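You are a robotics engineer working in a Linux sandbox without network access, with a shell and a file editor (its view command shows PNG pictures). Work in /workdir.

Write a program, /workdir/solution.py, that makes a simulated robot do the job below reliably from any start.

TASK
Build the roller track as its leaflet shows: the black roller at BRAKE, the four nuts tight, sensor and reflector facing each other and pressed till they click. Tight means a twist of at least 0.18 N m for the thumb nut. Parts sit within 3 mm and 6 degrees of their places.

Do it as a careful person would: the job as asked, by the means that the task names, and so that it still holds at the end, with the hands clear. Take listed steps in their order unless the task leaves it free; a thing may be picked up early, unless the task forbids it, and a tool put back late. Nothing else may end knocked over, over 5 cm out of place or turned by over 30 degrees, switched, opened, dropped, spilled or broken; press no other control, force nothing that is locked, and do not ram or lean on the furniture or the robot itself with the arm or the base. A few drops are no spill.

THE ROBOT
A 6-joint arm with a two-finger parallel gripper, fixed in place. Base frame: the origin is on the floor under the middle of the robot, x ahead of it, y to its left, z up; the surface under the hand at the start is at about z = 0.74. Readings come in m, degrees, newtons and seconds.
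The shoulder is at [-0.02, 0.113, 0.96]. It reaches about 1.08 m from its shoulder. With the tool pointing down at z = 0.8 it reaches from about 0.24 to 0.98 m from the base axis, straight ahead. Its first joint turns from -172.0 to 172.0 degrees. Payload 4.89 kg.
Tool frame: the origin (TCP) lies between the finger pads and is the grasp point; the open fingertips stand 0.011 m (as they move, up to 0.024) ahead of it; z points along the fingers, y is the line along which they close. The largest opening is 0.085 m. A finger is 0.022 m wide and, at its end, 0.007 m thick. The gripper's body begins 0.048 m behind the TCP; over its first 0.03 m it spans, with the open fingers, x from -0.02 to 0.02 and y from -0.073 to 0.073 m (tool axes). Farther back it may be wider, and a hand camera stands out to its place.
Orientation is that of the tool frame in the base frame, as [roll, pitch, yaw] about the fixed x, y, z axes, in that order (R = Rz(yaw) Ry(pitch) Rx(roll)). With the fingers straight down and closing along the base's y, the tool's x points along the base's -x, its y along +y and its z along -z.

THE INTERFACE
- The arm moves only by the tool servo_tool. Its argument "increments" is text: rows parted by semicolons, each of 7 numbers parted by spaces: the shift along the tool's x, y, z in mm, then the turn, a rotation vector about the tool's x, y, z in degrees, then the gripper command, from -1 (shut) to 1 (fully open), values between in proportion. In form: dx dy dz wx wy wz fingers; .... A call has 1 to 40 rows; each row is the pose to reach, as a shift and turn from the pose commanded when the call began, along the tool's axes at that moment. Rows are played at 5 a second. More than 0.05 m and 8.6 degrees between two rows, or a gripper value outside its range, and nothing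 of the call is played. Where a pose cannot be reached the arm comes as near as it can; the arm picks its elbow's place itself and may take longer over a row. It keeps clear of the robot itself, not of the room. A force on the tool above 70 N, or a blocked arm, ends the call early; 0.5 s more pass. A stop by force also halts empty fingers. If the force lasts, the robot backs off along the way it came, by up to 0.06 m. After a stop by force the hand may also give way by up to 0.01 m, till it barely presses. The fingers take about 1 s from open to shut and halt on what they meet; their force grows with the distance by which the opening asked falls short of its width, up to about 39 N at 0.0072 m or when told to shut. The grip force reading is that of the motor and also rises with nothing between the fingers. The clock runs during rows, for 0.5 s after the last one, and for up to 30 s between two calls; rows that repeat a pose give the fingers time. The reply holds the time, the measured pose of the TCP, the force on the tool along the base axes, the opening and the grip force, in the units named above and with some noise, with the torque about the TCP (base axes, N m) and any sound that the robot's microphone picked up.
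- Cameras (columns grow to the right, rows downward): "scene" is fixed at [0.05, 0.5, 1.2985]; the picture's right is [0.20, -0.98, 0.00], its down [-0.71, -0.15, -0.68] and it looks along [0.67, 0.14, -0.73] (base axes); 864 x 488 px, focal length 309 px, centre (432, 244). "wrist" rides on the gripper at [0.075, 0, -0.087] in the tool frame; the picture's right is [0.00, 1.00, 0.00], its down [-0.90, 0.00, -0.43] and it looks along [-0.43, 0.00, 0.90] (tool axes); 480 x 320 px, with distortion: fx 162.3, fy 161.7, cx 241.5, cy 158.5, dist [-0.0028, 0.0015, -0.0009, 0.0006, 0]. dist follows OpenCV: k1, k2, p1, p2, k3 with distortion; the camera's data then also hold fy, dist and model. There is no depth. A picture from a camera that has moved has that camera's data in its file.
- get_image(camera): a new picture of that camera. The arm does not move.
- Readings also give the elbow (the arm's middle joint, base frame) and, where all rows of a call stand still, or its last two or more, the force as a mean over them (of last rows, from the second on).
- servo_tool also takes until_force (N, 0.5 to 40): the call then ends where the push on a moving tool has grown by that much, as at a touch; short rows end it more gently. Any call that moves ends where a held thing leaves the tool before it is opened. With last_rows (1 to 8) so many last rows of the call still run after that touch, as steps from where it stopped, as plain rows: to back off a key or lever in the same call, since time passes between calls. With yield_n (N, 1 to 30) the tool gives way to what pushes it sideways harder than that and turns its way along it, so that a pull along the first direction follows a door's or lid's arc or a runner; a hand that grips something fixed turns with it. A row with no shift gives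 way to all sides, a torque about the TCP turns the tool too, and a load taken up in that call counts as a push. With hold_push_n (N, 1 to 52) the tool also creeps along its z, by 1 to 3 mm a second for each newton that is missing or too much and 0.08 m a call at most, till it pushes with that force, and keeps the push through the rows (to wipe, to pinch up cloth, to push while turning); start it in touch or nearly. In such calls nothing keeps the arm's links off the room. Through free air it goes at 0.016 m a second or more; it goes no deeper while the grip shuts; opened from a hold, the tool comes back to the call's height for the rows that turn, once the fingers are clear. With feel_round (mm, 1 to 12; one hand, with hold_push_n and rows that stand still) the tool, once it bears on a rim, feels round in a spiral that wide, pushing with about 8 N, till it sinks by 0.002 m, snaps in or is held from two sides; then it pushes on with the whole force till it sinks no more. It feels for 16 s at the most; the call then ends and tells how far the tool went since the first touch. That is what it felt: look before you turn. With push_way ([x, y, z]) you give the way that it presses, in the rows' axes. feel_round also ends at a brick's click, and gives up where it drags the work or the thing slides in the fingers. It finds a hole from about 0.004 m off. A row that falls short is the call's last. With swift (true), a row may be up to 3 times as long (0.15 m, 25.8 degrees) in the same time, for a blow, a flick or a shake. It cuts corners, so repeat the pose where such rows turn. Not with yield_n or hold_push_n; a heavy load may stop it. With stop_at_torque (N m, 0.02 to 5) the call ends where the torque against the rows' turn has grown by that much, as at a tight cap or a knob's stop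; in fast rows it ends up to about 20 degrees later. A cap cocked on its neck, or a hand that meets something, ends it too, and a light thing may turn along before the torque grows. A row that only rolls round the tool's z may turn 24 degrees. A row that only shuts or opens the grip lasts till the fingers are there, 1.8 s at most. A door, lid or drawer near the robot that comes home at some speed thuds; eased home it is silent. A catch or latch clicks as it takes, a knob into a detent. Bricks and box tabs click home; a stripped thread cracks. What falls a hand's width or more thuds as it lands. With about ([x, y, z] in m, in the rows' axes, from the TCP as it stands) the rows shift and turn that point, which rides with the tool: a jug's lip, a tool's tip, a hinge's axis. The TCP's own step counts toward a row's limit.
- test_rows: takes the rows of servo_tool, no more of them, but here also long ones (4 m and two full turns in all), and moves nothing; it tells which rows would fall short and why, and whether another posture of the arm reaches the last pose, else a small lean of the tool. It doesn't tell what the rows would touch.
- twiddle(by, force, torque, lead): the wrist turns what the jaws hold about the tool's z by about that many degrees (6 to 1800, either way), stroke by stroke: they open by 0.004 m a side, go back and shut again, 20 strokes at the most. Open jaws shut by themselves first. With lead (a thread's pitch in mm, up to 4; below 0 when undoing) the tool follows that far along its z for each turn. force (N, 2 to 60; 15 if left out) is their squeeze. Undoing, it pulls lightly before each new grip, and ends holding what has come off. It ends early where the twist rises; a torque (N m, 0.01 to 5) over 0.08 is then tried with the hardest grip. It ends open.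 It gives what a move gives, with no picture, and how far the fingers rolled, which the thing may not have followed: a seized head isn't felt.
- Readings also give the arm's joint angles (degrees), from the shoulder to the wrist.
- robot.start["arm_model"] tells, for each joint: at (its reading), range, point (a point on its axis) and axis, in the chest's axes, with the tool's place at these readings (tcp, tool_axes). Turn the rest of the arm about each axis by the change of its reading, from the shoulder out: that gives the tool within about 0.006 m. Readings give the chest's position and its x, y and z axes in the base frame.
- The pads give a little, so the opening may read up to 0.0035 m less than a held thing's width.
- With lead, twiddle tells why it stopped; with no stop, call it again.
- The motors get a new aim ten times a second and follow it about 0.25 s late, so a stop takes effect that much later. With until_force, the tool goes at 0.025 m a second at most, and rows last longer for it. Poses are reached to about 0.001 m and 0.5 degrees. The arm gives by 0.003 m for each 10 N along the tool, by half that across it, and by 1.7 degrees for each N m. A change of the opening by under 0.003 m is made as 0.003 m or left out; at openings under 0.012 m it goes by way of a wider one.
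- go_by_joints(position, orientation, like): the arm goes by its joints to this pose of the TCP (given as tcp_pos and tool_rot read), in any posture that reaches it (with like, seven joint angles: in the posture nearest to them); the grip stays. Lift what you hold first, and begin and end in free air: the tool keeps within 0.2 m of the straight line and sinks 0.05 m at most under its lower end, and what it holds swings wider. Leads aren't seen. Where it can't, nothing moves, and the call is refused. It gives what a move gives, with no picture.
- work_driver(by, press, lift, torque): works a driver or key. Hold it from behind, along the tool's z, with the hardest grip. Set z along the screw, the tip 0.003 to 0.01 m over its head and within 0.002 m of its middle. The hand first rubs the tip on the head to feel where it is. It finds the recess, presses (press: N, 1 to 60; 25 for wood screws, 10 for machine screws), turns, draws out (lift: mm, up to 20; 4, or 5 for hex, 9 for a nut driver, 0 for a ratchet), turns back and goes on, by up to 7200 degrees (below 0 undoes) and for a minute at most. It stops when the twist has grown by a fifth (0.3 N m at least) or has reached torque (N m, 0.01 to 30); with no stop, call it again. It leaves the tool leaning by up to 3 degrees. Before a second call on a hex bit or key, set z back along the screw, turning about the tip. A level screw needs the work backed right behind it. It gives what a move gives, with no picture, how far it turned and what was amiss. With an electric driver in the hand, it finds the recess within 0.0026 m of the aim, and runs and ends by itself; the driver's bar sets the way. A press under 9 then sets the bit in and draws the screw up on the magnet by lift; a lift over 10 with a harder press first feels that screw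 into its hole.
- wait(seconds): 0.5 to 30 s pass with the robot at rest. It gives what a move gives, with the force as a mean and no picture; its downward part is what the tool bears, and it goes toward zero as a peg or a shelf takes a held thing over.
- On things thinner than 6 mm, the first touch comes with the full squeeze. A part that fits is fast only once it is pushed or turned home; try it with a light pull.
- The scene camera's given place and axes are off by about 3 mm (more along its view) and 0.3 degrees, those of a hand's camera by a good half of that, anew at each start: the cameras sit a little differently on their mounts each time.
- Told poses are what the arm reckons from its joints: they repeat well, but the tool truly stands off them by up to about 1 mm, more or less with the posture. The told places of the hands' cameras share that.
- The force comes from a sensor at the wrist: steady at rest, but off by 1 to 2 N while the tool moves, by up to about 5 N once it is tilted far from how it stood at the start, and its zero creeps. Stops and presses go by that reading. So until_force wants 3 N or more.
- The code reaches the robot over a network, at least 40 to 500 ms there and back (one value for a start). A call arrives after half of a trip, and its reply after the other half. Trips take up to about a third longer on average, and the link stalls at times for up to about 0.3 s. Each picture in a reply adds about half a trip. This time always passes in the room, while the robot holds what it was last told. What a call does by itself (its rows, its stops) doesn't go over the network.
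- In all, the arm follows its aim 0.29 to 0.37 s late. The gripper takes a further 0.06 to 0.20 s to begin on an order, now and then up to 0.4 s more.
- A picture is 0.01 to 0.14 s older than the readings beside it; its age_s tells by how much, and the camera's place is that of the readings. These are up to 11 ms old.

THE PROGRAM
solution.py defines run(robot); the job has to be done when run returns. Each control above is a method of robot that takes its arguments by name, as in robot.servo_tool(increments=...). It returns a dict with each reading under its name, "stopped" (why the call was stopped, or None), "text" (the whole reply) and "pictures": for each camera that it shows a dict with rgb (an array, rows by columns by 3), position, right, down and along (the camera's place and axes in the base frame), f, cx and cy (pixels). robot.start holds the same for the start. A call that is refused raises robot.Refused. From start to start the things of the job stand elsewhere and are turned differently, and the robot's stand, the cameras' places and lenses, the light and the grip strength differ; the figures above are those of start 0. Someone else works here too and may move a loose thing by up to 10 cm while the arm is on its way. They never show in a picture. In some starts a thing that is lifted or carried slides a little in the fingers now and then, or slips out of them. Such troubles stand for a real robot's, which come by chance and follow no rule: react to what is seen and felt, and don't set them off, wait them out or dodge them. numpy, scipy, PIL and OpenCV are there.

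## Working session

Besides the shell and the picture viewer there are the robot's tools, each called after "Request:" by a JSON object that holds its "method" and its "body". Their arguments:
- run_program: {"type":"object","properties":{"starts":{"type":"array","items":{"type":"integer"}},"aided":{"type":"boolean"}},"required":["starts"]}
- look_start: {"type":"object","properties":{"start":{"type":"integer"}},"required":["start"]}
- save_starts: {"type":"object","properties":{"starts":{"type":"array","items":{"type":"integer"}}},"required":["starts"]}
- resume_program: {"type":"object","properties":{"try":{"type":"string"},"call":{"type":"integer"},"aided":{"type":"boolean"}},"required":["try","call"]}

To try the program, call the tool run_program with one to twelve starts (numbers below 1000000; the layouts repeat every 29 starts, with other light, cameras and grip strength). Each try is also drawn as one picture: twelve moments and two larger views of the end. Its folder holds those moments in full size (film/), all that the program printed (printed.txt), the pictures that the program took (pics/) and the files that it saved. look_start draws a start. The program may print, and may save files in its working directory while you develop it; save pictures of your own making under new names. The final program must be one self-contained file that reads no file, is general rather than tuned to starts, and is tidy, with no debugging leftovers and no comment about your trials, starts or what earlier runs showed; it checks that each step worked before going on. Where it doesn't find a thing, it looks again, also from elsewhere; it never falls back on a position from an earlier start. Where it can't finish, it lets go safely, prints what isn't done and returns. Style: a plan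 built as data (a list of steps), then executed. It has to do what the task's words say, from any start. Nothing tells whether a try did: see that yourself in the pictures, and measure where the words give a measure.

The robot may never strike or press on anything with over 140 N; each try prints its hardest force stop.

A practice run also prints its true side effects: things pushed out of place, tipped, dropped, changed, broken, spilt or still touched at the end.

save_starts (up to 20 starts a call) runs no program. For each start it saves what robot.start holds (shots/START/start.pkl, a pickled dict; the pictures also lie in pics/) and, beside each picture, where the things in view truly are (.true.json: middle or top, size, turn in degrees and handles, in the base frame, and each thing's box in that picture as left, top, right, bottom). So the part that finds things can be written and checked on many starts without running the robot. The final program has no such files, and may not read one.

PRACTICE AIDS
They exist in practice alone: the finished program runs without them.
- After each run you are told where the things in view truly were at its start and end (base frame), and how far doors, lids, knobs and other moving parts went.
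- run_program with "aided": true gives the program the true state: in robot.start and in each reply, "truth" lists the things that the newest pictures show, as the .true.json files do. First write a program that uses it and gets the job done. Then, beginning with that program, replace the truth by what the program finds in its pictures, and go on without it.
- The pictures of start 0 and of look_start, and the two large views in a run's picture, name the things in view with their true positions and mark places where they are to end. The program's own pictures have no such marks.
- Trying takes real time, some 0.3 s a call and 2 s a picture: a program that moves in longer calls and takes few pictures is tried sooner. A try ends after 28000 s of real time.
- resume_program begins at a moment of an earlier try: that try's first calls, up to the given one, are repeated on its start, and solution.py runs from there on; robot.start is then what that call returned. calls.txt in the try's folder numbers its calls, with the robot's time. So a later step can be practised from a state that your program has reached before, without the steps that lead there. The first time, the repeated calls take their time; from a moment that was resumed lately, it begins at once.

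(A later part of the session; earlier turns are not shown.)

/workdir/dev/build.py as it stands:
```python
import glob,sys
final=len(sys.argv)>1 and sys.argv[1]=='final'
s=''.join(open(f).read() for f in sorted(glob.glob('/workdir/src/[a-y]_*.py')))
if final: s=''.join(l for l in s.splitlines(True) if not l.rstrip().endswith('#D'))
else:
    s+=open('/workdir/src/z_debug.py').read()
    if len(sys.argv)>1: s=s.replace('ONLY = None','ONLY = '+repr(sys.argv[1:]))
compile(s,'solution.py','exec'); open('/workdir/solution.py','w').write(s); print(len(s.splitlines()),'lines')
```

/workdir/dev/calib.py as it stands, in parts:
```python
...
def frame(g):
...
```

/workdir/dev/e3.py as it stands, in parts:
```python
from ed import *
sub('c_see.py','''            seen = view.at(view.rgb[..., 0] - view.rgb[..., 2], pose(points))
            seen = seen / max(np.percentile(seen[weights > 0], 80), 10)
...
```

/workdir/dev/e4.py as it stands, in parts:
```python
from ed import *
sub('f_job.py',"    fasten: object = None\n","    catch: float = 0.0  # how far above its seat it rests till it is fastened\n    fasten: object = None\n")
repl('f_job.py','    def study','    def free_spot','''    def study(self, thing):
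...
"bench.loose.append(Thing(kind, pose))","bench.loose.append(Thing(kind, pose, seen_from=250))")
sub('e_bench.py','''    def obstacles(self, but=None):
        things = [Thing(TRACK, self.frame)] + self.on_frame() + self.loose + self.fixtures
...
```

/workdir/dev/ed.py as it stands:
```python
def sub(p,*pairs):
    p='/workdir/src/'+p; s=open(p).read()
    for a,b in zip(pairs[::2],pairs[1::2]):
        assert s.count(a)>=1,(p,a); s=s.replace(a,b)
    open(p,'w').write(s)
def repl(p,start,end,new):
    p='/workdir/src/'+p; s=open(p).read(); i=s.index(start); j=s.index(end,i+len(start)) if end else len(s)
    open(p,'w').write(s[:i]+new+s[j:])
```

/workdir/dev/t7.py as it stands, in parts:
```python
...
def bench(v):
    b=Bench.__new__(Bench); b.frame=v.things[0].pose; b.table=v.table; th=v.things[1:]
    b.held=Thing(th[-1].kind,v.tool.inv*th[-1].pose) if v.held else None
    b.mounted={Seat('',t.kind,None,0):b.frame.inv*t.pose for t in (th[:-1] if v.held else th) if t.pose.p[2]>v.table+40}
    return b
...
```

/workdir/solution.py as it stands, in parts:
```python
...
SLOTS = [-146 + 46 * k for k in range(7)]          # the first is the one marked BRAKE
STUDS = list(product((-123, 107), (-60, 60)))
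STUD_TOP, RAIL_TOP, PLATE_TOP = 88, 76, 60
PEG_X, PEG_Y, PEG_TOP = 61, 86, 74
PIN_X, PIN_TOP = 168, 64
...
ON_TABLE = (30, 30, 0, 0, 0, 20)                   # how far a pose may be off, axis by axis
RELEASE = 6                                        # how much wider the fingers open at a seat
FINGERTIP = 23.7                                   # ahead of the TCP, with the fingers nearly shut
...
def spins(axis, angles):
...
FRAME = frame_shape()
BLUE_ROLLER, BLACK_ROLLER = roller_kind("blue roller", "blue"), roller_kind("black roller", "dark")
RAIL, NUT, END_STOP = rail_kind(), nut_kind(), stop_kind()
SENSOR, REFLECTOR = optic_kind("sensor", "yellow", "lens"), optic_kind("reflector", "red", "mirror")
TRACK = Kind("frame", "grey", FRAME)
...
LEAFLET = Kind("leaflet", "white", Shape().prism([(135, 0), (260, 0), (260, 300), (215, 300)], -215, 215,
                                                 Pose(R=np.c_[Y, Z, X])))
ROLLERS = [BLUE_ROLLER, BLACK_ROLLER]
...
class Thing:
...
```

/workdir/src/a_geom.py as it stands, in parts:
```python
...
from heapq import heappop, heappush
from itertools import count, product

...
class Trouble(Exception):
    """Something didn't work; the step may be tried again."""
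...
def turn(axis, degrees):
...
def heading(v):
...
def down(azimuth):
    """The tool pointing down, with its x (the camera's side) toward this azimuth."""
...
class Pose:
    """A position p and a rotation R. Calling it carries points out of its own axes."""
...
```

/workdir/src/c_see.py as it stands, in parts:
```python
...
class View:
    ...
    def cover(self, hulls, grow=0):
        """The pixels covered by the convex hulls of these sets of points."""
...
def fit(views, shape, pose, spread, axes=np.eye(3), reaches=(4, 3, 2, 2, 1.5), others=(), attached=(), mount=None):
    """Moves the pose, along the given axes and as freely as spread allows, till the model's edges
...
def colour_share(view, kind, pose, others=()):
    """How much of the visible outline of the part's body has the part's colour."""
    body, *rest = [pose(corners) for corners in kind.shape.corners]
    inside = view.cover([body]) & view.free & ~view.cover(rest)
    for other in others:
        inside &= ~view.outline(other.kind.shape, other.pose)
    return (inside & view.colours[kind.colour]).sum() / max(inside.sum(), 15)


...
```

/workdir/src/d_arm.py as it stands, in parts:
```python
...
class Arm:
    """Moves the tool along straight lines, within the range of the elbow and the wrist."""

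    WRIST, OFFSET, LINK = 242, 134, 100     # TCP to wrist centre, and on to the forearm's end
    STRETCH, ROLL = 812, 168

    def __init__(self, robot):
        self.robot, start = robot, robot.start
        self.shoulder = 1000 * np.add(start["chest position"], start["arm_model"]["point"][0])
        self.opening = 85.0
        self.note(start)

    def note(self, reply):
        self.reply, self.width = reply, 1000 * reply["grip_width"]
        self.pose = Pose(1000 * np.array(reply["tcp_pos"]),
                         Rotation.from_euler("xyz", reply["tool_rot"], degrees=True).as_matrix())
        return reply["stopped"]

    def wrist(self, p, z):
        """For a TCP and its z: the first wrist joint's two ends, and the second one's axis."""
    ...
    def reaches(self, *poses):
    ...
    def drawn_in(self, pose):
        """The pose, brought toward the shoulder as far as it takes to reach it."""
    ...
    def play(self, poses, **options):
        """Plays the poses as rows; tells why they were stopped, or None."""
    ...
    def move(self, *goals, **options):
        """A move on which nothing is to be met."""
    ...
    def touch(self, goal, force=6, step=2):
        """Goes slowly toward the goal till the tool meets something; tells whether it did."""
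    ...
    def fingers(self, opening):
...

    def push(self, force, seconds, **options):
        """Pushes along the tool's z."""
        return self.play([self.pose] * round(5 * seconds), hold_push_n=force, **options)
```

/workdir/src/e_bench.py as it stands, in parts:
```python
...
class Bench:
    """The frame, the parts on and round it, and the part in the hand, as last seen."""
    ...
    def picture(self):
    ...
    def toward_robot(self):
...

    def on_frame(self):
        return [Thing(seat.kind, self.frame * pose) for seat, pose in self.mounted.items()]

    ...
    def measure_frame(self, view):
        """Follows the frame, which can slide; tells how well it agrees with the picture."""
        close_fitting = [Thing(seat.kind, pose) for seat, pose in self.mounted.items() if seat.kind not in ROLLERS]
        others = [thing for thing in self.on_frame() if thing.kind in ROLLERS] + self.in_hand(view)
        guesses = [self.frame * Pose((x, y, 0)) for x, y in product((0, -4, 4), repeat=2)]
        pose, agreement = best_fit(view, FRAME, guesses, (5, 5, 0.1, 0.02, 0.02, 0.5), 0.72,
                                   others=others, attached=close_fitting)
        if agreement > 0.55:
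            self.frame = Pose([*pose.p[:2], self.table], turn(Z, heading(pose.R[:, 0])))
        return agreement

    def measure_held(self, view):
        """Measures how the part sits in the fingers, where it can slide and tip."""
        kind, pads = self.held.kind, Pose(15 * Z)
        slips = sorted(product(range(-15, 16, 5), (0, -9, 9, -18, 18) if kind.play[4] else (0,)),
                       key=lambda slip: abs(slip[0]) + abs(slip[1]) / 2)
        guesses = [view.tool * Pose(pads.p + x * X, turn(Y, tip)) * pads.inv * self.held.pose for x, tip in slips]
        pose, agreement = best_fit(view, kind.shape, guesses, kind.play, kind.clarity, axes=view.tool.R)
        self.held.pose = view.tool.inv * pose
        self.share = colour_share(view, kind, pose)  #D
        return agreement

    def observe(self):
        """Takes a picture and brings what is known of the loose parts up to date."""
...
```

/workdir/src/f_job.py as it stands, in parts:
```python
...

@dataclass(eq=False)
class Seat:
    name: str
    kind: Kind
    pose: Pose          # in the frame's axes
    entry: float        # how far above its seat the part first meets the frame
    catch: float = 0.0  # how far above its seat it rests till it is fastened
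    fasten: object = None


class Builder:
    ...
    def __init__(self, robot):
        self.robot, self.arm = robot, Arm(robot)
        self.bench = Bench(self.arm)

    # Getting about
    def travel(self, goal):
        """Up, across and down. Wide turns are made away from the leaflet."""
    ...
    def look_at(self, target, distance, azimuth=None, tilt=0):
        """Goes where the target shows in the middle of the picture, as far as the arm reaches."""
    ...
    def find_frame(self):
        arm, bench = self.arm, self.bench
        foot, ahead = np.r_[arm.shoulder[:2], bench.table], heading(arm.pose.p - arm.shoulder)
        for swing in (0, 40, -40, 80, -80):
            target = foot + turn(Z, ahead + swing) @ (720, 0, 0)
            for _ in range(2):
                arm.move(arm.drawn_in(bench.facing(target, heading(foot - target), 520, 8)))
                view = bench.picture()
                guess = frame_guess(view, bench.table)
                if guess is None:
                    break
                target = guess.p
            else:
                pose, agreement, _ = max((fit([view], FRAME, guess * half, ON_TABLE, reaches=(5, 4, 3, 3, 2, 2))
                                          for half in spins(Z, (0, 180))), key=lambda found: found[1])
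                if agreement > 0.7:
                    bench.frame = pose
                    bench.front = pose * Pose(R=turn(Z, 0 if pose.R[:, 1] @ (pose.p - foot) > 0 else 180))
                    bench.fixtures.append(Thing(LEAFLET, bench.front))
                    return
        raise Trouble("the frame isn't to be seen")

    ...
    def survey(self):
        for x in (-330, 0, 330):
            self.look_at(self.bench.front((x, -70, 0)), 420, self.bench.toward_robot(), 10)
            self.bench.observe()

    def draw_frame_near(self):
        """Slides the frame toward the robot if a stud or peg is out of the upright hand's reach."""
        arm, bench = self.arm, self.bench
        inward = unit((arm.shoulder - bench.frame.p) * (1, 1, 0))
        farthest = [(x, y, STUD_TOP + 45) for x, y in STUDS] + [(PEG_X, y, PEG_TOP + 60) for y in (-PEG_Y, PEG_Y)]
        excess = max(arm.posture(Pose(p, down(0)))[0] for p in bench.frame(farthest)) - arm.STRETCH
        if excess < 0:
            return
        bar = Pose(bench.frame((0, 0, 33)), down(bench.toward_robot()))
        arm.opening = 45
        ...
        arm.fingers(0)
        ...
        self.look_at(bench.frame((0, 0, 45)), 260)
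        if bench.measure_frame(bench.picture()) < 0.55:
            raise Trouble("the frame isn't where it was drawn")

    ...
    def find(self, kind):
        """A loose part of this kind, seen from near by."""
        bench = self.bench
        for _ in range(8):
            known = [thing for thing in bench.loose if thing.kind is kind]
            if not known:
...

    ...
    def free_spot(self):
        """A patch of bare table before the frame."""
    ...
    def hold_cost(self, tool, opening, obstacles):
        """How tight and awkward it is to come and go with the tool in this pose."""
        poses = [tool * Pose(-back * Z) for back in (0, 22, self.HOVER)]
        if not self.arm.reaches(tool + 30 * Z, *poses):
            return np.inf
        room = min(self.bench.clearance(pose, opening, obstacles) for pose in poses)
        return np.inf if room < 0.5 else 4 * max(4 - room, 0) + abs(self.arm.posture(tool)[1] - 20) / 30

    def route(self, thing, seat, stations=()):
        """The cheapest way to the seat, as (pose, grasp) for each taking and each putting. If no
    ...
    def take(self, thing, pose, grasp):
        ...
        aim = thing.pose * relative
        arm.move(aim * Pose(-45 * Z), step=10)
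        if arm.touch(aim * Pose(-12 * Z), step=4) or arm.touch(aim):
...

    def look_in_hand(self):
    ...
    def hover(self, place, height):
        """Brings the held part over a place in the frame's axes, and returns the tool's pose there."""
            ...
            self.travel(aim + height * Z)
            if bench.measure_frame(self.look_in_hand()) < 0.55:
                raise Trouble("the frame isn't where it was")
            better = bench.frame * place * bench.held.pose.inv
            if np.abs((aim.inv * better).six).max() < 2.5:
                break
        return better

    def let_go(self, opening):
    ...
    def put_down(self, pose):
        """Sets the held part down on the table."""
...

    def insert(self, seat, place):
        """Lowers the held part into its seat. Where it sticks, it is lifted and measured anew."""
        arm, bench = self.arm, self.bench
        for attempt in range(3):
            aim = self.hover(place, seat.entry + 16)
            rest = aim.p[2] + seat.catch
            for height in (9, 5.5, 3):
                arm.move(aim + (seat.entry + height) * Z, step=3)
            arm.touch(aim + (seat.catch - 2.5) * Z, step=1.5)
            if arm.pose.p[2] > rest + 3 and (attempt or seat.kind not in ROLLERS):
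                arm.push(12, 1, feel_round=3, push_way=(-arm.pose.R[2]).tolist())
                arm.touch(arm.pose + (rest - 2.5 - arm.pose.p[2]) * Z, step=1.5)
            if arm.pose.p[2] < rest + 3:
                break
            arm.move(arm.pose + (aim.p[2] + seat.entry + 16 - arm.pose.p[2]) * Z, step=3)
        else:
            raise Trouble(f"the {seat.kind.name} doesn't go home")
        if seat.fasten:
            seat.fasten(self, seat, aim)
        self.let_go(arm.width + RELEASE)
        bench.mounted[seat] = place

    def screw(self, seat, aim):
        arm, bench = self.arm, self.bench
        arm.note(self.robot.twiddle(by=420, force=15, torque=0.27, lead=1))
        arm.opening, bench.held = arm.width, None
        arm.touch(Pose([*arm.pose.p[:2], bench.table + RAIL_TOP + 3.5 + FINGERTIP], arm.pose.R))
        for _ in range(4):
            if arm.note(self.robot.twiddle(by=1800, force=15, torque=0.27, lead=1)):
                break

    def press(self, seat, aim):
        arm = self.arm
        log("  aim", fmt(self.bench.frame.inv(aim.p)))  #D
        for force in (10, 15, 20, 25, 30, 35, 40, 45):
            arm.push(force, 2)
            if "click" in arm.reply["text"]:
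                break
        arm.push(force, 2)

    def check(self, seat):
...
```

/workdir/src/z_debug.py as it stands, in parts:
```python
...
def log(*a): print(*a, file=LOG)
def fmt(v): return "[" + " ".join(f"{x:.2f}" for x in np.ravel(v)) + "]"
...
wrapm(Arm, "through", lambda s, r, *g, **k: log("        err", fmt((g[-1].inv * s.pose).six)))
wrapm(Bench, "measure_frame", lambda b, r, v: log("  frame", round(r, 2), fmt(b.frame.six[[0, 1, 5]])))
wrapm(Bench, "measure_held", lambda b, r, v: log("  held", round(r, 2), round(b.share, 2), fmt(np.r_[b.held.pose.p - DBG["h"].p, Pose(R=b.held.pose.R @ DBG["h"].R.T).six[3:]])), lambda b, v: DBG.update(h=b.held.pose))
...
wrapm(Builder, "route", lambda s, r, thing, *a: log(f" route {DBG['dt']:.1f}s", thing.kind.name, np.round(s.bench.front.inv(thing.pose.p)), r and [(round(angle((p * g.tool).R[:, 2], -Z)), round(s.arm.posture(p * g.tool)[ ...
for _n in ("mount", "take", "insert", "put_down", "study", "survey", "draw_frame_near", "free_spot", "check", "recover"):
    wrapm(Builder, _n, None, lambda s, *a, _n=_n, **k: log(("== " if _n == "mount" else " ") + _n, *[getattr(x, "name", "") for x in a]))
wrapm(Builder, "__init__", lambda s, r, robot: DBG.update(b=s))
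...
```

View /workdir/dev/c.png

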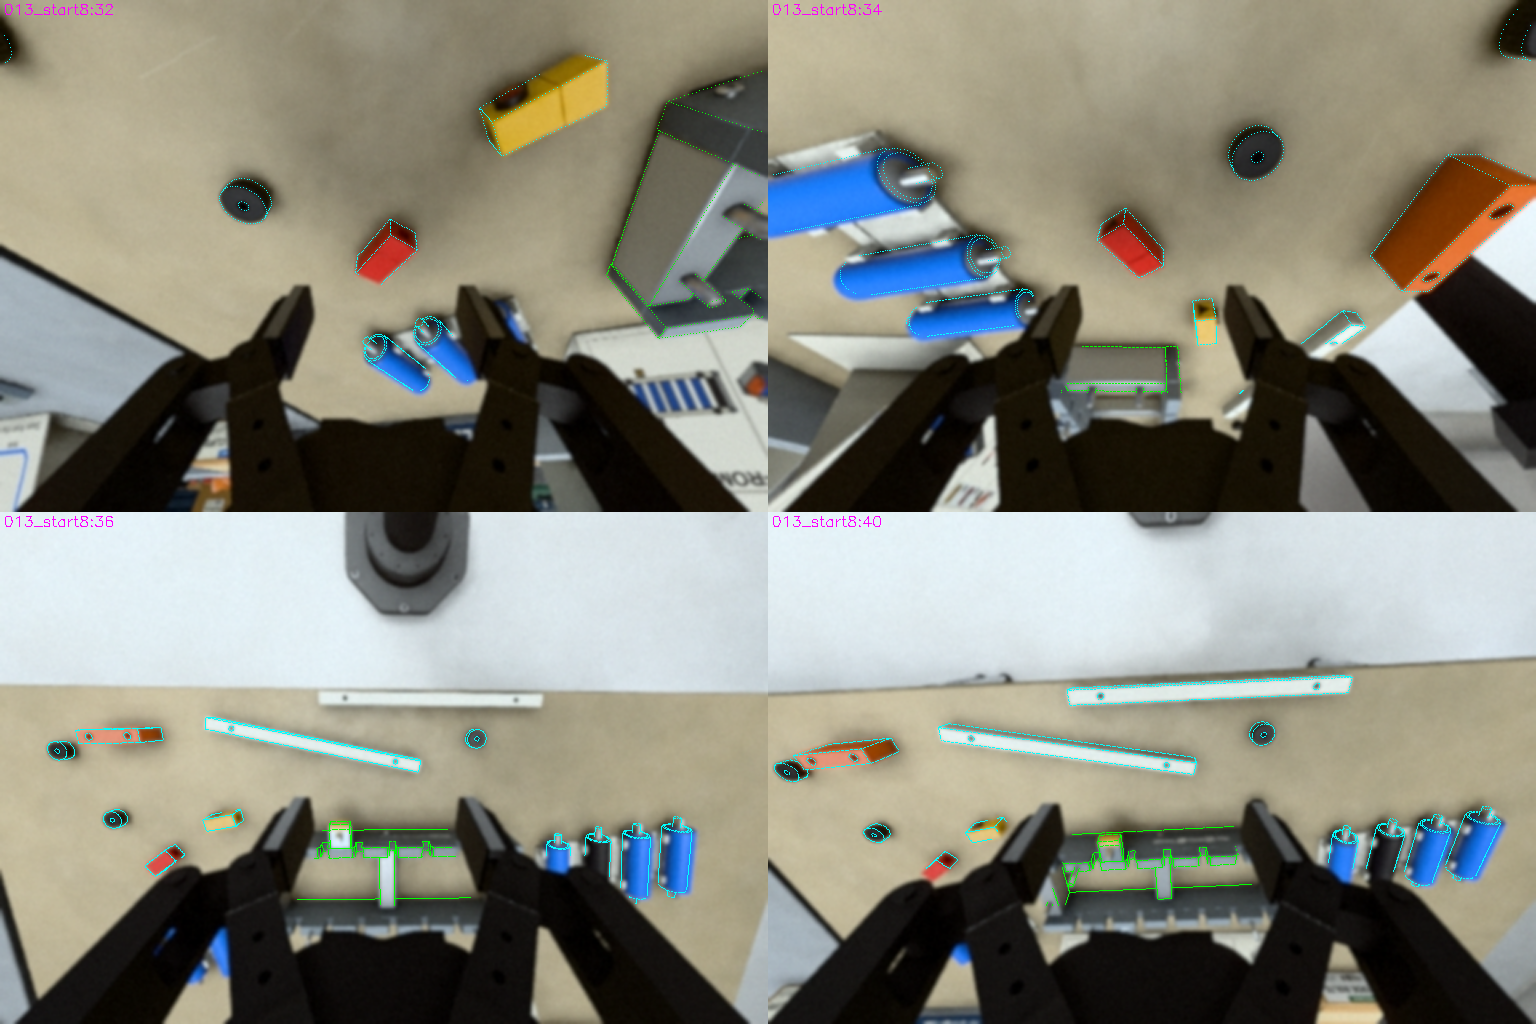

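```bash
cd /workdir/dev && cat > e5.py <<'E'
from ed import *
sub('c_see.py','''    body, *rest = [pose(corners) for corners in kind.shape.corners]
    inside = view.cover([body]) & view.free & ~view.cover(rest)
''','''    body, *window = [pose(corners) for corners in kind.shape.corners[:2 if kind.faces else 1]]
    inside = view.cover([body]) & view.free & ~view.cover(window)
''')
sub('d_arm.py','''        self.opening = 85.0
''','''        self.opening, self.snapped = 85.0, False
''','''        return reply["stopped"]

    def wrist''','''        self.snapped |= "snap" in reply["text"] or "click" in reply["text"]
        return reply["stopped"]

    def wrist''')
repl('d_arm.py','    def push(',None,'''    def feel_round(self):
        """Spirals round under a light push downward, till the held part sinks in."""
        self.play([self.pose] * 5, hold_push_n=12, feel_round=3, push_way=(-self.pose.R[2]).tolist())

    def twiddle(self, degrees):
        """Screws the nut between the fingers down; tells why it stopped, or None."""
        stopped = self.note(self.robot.twiddle(by=degrees, force=15, torque=self.TWIST, lead=1))
        self.opening = self.width
        return stopped


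''')
sub('d_arm.py',"    STRETCH, ROLL = 812, 168\n","    STRETCH, ROLL = 812, 168\n    TWIST = 0.27                            # N m; a nut counts as tight from 0.18 on\n")
sub('e_bench.py','''    def measure_held(self''','''    def shows(self, view, seat, place):
        """Whether the picture has the seat's part at this place in the frame's axes."""
        kind, place = seat.kind, self.frame * place
        others = [Thing(TRACK, self.frame)] + self.on_frame(but=seat)
        pose, agreement, _ = fit([view], kind.shape, place, (2, 2, 2, 1, 1, 1), self.frame.R, others=others)
        off = np.abs((place.inv * pose).six)
        log("  shows", round(agreement, 2), round(colour_share(view, kind, pose), 2), fmt((place.inv * pose).six))  #D
        return agreement > 0.55 and colour_share(view, kind, pose) > 0.5 and np.all(off < (3, 3, 2.5, 4, 4, 4))

    def measure_held(self''',
'''    def on_frame(self):
        return [Thing(seat.kind, self.frame * pose) for seat, pose in self.mounted.items()]''',
'''    def on_frame(self, but=None):
        return [Thing(seat.kind, self.frame * pose) for seat, pose in self.mounted.items() if seat is not but]''',
'"""Follows the frame, which can slide; tells how well it agrees with the picture."""','"""Follows the frame, which can slide; tells whether it was found."""',
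'''turn(Z, heading(pose.R[:, 0])))
        return agreement
''','''turn(Z, heading(pose.R[:, 0])))
        self.agreement = agreement  #D
        return agreement > 0.55
''')
sub('z_debug.py','log("  frame", round(r, 2),','log("  frame", round(b.agreement, 2),','"check", "recover")','"check", "recover", "tighten", "press", "find_frame")')
sub('f_job.py',"    fasten: object = None\n","",
'''        self.robot, self.arm = robot, Arm(robot)
        self.bench = Bench(self.arm)
''','''        self.arm = Arm(robot)
        self.bench = Bench(self.arm)
        self.outlooks = cycle((swing, y, distance) for swing in (0, 45, -45)
                              for y, distance in ((-70, 420), (-250, 340), (50, 340)))
        self.taken_at = None    # the tool's pose where it took the held part
        self.begun = None       # the seat for which a part was last taken
''','''                if agreement > 0.7:
                    bench.frame = pose
                    bench.front = pose * Pose(R=turn(Z, 0 if pose.R[:, 1] @ (pose.p - foot) > 0 else 180))
                    bench.fixtures.append(Thing(LEAFLET, bench.front))
                    return
''','''                if agreement > 0.65:
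                    bench.frame = pose
                    if bench.front is None:
                        bench.front = pose * Pose(R=turn(Z, 0 if pose.R[:, 1] @ (pose.p - foot) > 0 else 180))
                        bench.fixtures.append(Thing(LEAFLET, bench.front))
                    return
''','''                pose, agreement, _ = max((fit([view], FRAME, guess * half, ON_TABLE, reaches=(5, 4, 3, 3, 2, 2))
                                          for half in spins(Z, (0, 180))), key=lambda found: found[1])
''','''                parts = [Thing(seat.kind, place) for seat, place in bench.mounted.items()]
                fits = [fit([view], FRAME, guess * half, ON_TABLE, reaches=(5, 4, 3, 3, 2, 2), attached=parts)
                        for half in spins(Z, (0, 180))]
                pose, agreement, _ = max(fits, key=lambda found: found[1])
''','''        for x in (-330, 0, 330):
            self.look_at(self.bench.front((x, -70, 0)), 420, self.bench.toward_robot(), 10)
''','''        """Looks over the table, each time from elsewhere."""
        swing, y, distance = next(self.outlooks)
        for x in (-330, 0, 330):
            self.look_at(self.bench.front((x, y, 0)), distance, self.bench.toward_robot() + swing, 10)
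''',"if bench.measure_frame(bench.picture()) < 0.55:","if not bench.measure_frame(bench.picture()):",
"if bench.measure_frame(self.look_in_hand()) < 0.55:","if not bench.measure_frame(self.look_in_hand()):",
"for _ in range(8):\n            known","for _ in range(7):\n            known",
'''        poses = [tool * Pose(-back * Z) for back in (0, 22, self.HOVER)]
        if not self.arm.reaches(tool + 30 * Z, *poses):
            return np.inf
''','''        poses = [tool * Pose(-back * Z) for back in (0, 22, self.HOVER)]
        if not self.arm.reaches(tool + 26 * Z, *poses[:2]):
            return np.inf
''',"        arm.move(aim * Pose(-45 * Z), step=10)","        arm.move(arm.drawn_in(aim * Pose(-45 * Z)), step=10)",
'''            if np.abs((aim.inv * better).six).max() < 2.5:
''','''            if not self.arm.reaches(better + -8 * Z):
                raise Trouble(f"the {bench.held.kind.name} has slid too far in the fingers")
            if np.abs((aim.inv * better).six).max() < 2.5:
''')
repl('f_job.py','    def insert',None,'''    def insert(self, seat, place):
        """Lowers the held part into its seat. Where it sticks, it is lifted and measured anew."""
        arm = self.arm
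        for attempt in range(3):
            aim = self.hover(place, seat.entry + 16)
            rest = aim.p[2] + seat.catch
            for height in (9, 5.5, 3):
                arm.move(aim + (seat.entry + height) * Z, step=3)
            arm.touch(aim + (seat.catch - 2.5) * Z, step=1.5)
            if arm.pose.p[2] > rest + 3 and (attempt or seat.kind not in ROLLERS):
                arm.feel_round()
                arm.touch(arm.pose + (rest - 2.5 - arm.pose.p[2]) * Z, step=1.5)
            if arm.pose.p[2] < rest + 3:
                return
            arm.move(arm.pose + (aim.p[2] + seat.entry + 16 - arm.pose.p[2]) * Z, step=3)
        raise Trouble(f"the {seat.kind.name} doesn't go home")

    # The steps of the leaflet

    def check(self, seat, lift=0.0, glance=True):
        """Whether the part is in its seat, or so far above it. A glance needs no move."""
        bench, place = self.bench, seat.pose + lift * Z
        bench.mounted[seat] = place
        for swing in (None, 0, 60) if glance else (0, 60):
            if swing is not None:
                self.arm.opening = 85
                self.look_at(bench.frame(place.p), 210, bench.toward_robot() + swing)
            view = bench.picture()
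            if bench.measure_frame(view) and bench.shows(view, seat, place):
                return True
        del bench.mounted[seat]
        return False

    def mount(self, seat):
        arm, bench = self.arm, self.bench
        if self.begun is seat and self.check(seat, seat.catch, glance=False):
            return
        for _ in range(5):
            thing = self.find(seat.kind)
            chain = self.route(thing, seat)
            if chain is None:
                spot = self.free_spot()
                stations = [Pose(spot, turn(Z, yaw)) * rest for rest in seat.kind.rests for yaw in range(0, 360, 30)]
                chain = self.route(thing, seat, stations)
            if chain is None:
                break
            place = bench.frame.inv * chain[1][0]
            self.take(thing, *chain[0])
            if len(chain) > 2:
                self.put_down(chain[1][0])
                continue
            self.begun, arm.snapped = seat, False
            self.insert(seat, place)
            if seat.kind is NUT:
                arm.twiddle(420)
            self.let_go(arm.width + RELEASE)
            if not self.check(seat, seat.catch):
                raise Trouble(f"the {seat.kind.name} isn't in its seat")
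            return
        raise Trouble(f"the {seat.kind.name} can't be got at")

    def come_down(self, seat, opening, height):
        """Lowers the empty hand over a seat till its fingertips are at this height or touch."""
        arm, bench = self.arm, self.bench
        place = Pose([*seat.pose.p[:2], height + FINGERTIP], bench.frame.R.T @ down(bench.toward_robot()))
        self.travel(bench.frame * place + 50 * Z)
        if not bench.measure_frame(bench.picture()):
            raise Trouble("the frame isn't where it was")
        arm.fingers(opening)
        for above in (24, 18):
            arm.move(arm.drawn_in(bench.frame * place + above * Z), step=8)
        return arm.touch(bench.frame * place, step=1.5)

    def tighten(self, seat):
        arm = self.arm
        if self.come_down(seat, 38, RAIL_TOP + 3.5):
            raise Trouble("the fingers met something at the nut")
        for _ in range(6):
            stopped = arm.twiddle(1800)
            if stopped:
                break
        self.let_go(44)
        if "torque asked" not in (stopped or ""):
            raise Trouble(stopped or "the nut doesn't get tight")
        if not self.check(seat):
            raise Trouble("the nut is tight, but not down on the rail")

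    def press(self, seat):
        """Presses on the part's top with shut fingers, harder and harder till it clicks."""
        arm = self.arm
        if not self.come_down(seat, 0, seat.pose.p[2] + 18):
            raise Trouble(f"the fingers don't find the {seat.kind.name}")
        touched, free, depth = arm.pose, arm.reply["force"][2], 0
        while not arm.snapped and arm.reply["force"][2] - free < 45 and depth < 20:
            arm.play([arm.pose + -shift * Z for shift in (0.7, 1.4, 2, 2)])
            depth += 2
        arm.play([arm.pose + shift * Z for shift in np.linspace(0, depth + 4, 5)])
        arm.move(touched + 8 * Z, step=4)
        self.let_go(40)
        if not arm.snapped:
            raise Trouble(f"the {seat.kind.name} doesn't click")
        if not self.check(seat):
            raise Trouble(f"the {seat.kind.name} isn't down on its bracket")

    def withdraw(self):
        self.arm.opening = 85
        self.look_at(self.bench.front((0, -60, 45)), 380, self.bench.toward_robot())

    # When something goes wrong

    def back_off(self):
        """Gets the hand clear and empty; a held part goes back to where it lay."""
        arm, bench = self.arm, self.bench
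        arm.play([arm.pose])
        if arm.width < 5:
            bench.held = None
        if bench.held:
            arm.move(arm.drawn_in(arm.pose + 50 * Z), step=8)
            self.travel(self.taken_at + 35 * Z)
            arm.touch(self.taken_at, force=4, step=1.5)
            self.let_go(arm.width + 2 * bench.held.kind.margin)
        else:
            self.let_go(max(arm.opening, arm.width + RELEASE))

    def recover(self):
        """Backs off, and looks what has become of the parts and the frame."""
        arm, bench = self.arm, self.bench
        self.back_off()
        if bench.front is None:
            return
        arm.opening = 85
        self.look_at(np.r_[arm.pose.p[:2], bench.table], 330)
        bench.observe()
        self.look_at(bench.frame((0, 0, 45)), 330, bench.toward_robot())
        if not bench.measure_frame(bench.picture()):
            self.find_frame()


def plan():
    """The steps in the leaflet's order: a name, what does it, and at which seat."""
    steps = [("find the frame", Builder.find_frame), ("calibrate the camera", Builder.calibrate),
             ("find the parts", Builder.survey), ("bring the frame within reach", Builder.draw_frame_near)]
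    for i, x in enumerate(SLOTS):
        name, kind = (f"blue roller {i}", BLUE_ROLLER) if i else ("black roller at BRAKE", BLACK_ROLLER)
        steps.append((f"lay in the {name}", Builder.mount, Seat(kind, Pose((x, 0, 46.7)), 17)))
    for i, y in enumerate((60, -60), 1):
        steps.append((f"put on guide rail {i}", Builder.mount, Seat(RAIL, Pose((-8, y, 68)), 28)))
    for i, (x, y) in enumerate(STUDS, 1):
        seat = Seat(NUT, Pose((x, y, RAIL_TOP + 7.4)), 12, catch=6)
        steps += [(f"start thumb nut {i}", Builder.mount, seat), (f"tighten thumb nut {i}", Builder.tighten, seat)]
    steps.append(("put on the end stop", Builder.mount, Seat(END_STOP, Pose((PIN_X, 0, 62)), 20)))
    for kind, y, yaw in ((REFLECTOR, PEG_Y, 180), (SENSOR, -PEG_Y, 0)):
        seat = Seat(kind, Pose((PEG_X, y, 82), turn(Z, yaw)), 14, catch=1.3)
        steps += [(f"put on the {kind.name}", Builder.mount, seat), (f"click the {kind.name} home", Builder.press, seat)]
    return steps + [("clear the hand", Builder.withdraw)]


def run(robot):
    builder, steps = Builder(robot), plan()

    def works(name, *actions):
        try:
            for action, *arguments in actions:
                action(builder, *arguments)
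        except (Trouble, robot.Refused) as trouble:
            print(f"{name}: {trouble}"[:80])
            return False
        return True

    for i, (name, *action) in enumerate(steps):
        log("==", name)  #D
        if not (works(name, action) or any(works(name, [Builder.recover], action) for _ in range(RETRIES))):
            works("let go", [Builder.back_off])
            print("Not done:", ", ".join(step[0] for step in steps[i:])[:60])
            return
    print("The roller track is built.")
''')
sub('f_job.py',"    name: str\n    kind: Kind\n    pose: Pose          # in","    kind: Kind\n    pose: Pose          # in","@dataclass(eq=False)\nclass Seat","RETRIES = 5\n\n\n@dataclass(eq=False)\nclass Seat")
sub('a_geom.py',"import count, product","import count, cycle, product")
sub('z_debug.py','log(("== " if _n == "mount" else " ") + _n, *[getattr(x, "name", "") for x in a])','log(" " + _n, *[x.kind.name for x in a if isinstance(x, Seat)])')
E
python3 e5.py; sed -i "s/Seat('',t.kind,None,0)/Seat(t.kind,None,0)/" t7.py; python3 build.py reflector sensor; python3 -m pyflakes ../solution.py 2>&1 | head; grep -n "^class Bench" -B6 ../solution.py | head -12
```

```text
1431 lines
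python3.13: No module named pyflakes
784-
785-
786-# ---------------------------------------------------------------------------------------------
787-# What stands where
788-# ---------------------------------------------------------------------------------------------
789-
790:class Bench:
```

Request:
{"method": "run_program", "body": {"starts": [10,11,8], "aided": true}}

```text
start 10: the program ran to its end; ended at 235 s after 123 calls; force stops 0; side effects: none; picture: runs/014_start10/film.png
truly, at the start (base frame, m): track frame middle [0.674, 0.529, 0.784], turned -46.0 degrees; black brake roller middle [0.463, 0.793, 0.761], turned -44.0 degrees; blue roller middle [0.377, 0.876, 0.761], turned -44.0 degrees; blue roller middle [0.42, 0.835, 0.761], turned -44.0 degrees; blue roller middle [0.506, 0.751, 0.761], turned -44.0 degrees; blue roller middle [0.891, 0.391, 0.761], turned -38.0 degrees; blue roller middle [0.939, 0.354, 0.761], turned -38.0 degrees; blue roller middle [0.986, 0.317, 0.761], turned -38.0 degrees; guide rail middle [0.487, 0.417, 0.748], turned -52.0 degrees; guide rail middle [0.608, 0.407, 0.748], turned -46.0 degrees; end stop middle [0.725, 0.185, 0.758], turned -38.0 degrees; thumb nut middle [0.325, 0.546, 0.747], turned 84.0 degrees; thumb nut middle [0.794, 0.105, 0.747], turned -94.0 degrees; thumb nut middle [0.386, 0.646, 0.747], turned -170.0 degrees; thumb nut middle [0.847, 0.149, 0.747], turned -30.0 degrees; light sensor middle [0.854, 0.26, 0.751], turned 131.0 degrees
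truly, at the end (base frame, m): track frame middle [0.674, 0.529, 0.784], turned -46.0 degrees; black brake roller middle [0.463, 0.793, 0.761], turned -44.0 degrees; blue roller middle [0.377, 0.876, 0.761], turned -44.0 degrees; blue roller middle [0.42, 0.835, 0.761], turned -44.0 degrees; blue roller middle [0.506, 0.751, 0.761], turned -44.0 degrees; blue roller middle [0.891, 0.391, 0.761], turned -38.0 degrees; blue roller middle [0.939, 0.354, 0.761], turned -38.0 degrees; blue roller middle [0.986, 0.317, 0.761], turned -38.0 degrees; guide rail middle [0.487, 0.417, 0.748], turned -52.0 degrees; guide rail middle [0.608, 0.407, 0.748], turned -46.0 degrees; end stop middle [0.725, 0.185, 0.758], turned -38.0 degrees; thumb nut middle [0.325, 0.546, 0.747], turned 84.0 degrees; thumb nut middle [0.794, 0.105, 0.747], turned -94.0 degrees; thumb nut middle [0.386, 0.646, 0.747], turned -170.0 degrees; thumb nut middle [0.847, 0.149, 0.747], turned -30.0 degrees; light sensor middle [0.655, 0.427, 0.822], turned -46.0 degrees
The roller track is built.

start 11: the program ran to its end; ended at 374 s after 179 calls; force stops 0; side effects: none; picture: runs/014_start11/film.png
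truly, at the start (base frame, m): track frame middle [0.592, 0.493, 0.784], turned -41.0 degrees; black brake roller middle [0.362, 0.752, 0.761], turned -51.0 degrees; blue roller middle [0.287, 0.845, 0.761], turned -51.0 degrees; blue roller middle [0.324, 0.798, 0.761], turned -51.0 degrees; blue roller middle [0.4, 0.705, 0.761], turned -51.0 degrees; blue roller middle [0.805, 0.298, 0.761], turned -33.0 degrees; blue roller middle [0.856, 0.265, 0.761], turned -33.0 degrees; blue roller middle [0.906, 0.232, 0.761], turned -33.0 degrees; guide rail middle [0.428, 0.326, 0.748], turned -43.0 degrees; guide rail middle [0.468, 0.402, 0.748], turned -51.0 degrees; end stop middle [0.623, 0.183, 0.758], turned -48.0 degrees; thumb nut middle [0.285, 0.514, 0.747], turned -85.0 degrees; thumb nut middle [0.675, 0.054, 0.747], turned 16.0 degrees; thumb nut middle [0.294, 0.58, 0.747], turned -162.0 degrees; thumb nut middle [0.857, 0.081, 0.747], turned -107.0 degrees; light sensor middle [0.666, 0.257, 0.751], turned -164.0 degrees
truly, at the end (base frame, m): track frame middle [0.592, 0.493, 0.784], turned -41.0 degrees; black brake roller middle [0.362, 0.752, 0.761], turned -51.0 degrees; blue roller middle [0.287, 0.845, 0.761], turned -51.0 degrees; blue roller middle [0.324, 0.798, 0.761], turned -51.0 degrees; blue roller middle [0.4, 0.705, 0.761], turned -51.0 degrees; blue roller middle [0.805, 0.298, 0.761], turned -33.0 degrees; blue roller middle [0.856, 0.265, 0.761], turned -33.0 degrees; blue roller middle [0.906, 0.232, 0.761], turned -33.0 degrees; guide rail middle [0.428, 0.326, 0.748], turned -43.0 degrees; guide rail middle [0.468, 0.402, 0.748], turned -51.0 degrees; end stop middle [0.623, 0.183, 0.758], turned -48.0 degrees; thumb nut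 middle [0.285, 0.514, 0.747], turned -85.0 degrees; thumb nut middle [0.675, 0.054, 0.747], turned 16.0 degrees; thumb nut middle [0.294, 0.58, 0.747], turned -162.0 degrees; thumb nut middle [0.857, 0.081, 0.747], turned -107.0 degrees; light sensor middle [0.583, 0.39, 0.822], turned -41.0 degrees
put on the reflector: stopped in row 8: the held thing left the tool; the comman
The roller track is built.

start 8: the program ran to its end; ended at 714 s after 272 calls; force stops 0; side effects: none; picture: runs/014_start8/film.png
truly, at the start (base frame, m): track frame middle [0.676, 0.582, 0.784], turned -44.0 degrees; black brake roller middle [0.417, 0.774, 0.761], turned -37.0 degrees; blue roller middle [0.321, 0.845, 0.761], turned -37.0 degrees; blue roller middle [0.369, 0.809, 0.761], turned -37.0 degrees; blue roller middle [0.466, 0.738, 0.761], turned -37.0 degrees; blue roller middle [0.923, 0.46, 0.761], turned -31.0 degrees; blue roller middle [0.974, 0.429, 0.761], turned -31.0 degrees; blue roller middle [1.026, 0.397, 0.761], turned -31.0 degrees; guide rail middle [0.585, 0.346, 0.748], turned -56.0 degrees; guide rail middle [0.428, 0.413, 0.748], turned -45.0 degrees; end stop middle [0.763, 0.153, 0.758], turned 47.0 degrees; thumb nut middle [0.418, 0.498, 0.747], turned 5.0 degrees; thumb nut middle [0.849, 0.1, 0.747], turned -151.0 degrees; thumb nut middle [0.487, 0.577, 0.747], turned -35.0 degrees; thumb nut middle [0.881, 0.213, 0.747], turned -56.0 degrees; light sensor middle [0.764, 0.326, 0.751], turned -50.0 degrees
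truly, at the end (base frame, m): track frame middle [0.651, 0.559, 0.784], turned -44.0 degrees; black brake roller middle [0.417, 0.774, 0.761], turned -37.0 degrees; blue roller middle [0.321, 0.845, 0.761], turned -37.0 degrees; blue roller middle [0.369, 0.809, 0.761], turned -37.0 degrees; blue roller middle [0.466, 0.738, 0.761], turned -37.0 degrees; blue roller middle [0.923, 0.46, 0.761], turned -31.0 degrees; blue roller middle [0.974, 0.429, 0.761], turned -31.0 degrees; blue roller middle [1.026, 0.397, 0.761], turned -31.0 degrees; guide rail middle [0.585, 0.346, 0.748], turned -56.0 degrees; guide rail middle [0.428, 0.413, 0.748], turned -45.0 degrees; end stop middle [0.763, 0.153, 0.758], turned 47.0 degrees; thumb nut middle [0.418, 0.498, 0.747], turned 5.0 degrees; thumb nut middle [0.849, 0.1, 0.747], turned -151.0 degrees; thumb nut middle [0.487, 0.577, 0.747], turned -35.0 degrees; thumb nut middle [0.881, 0.213, 0.747], turned -56.0 degrees; light sensor middle [0.637, 0.456, 0.822], turned -44.0 degrees
put on the sensor: the fingers missed the sensor
The roller track is built.
```

```bash
cd /workdir; ls; wc -l src/*.py; ls dev; ls -d */ | head -50
```

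```text
dev
pics
runs
shots
solution.py
src
start0
  172 src/a_geom.py
  199 src/b_parts.py
  309 src/c_see.py
  105 src/d_arm.py
  118 src/e_bench.py
  460 src/f_job.py
   68 src/z_debug.py
 1431 total
arm0.py
base.py
build.py
c.png
c1.png
cal0.pkl
calib.py
e1.py
e2.py
e3.py
e4.py
e5.py
ed.py
eng.py
geo.py
lg.py
lib.py
m_scene0.png
m_scene1.png
m_scene2.png
m_wrist0.png
m_wrist1.png
m_wrist2.png
mont.py
ov.py
reach.py
show.py
t1.py
t10.py
t11.py
t12.py
t2.py
t3.py
t4.py
t5.py
t6.py
t7.py
t8.py
t9.py
tab.py
dev/
pics/
runs/
shots/
src/
start0/
```

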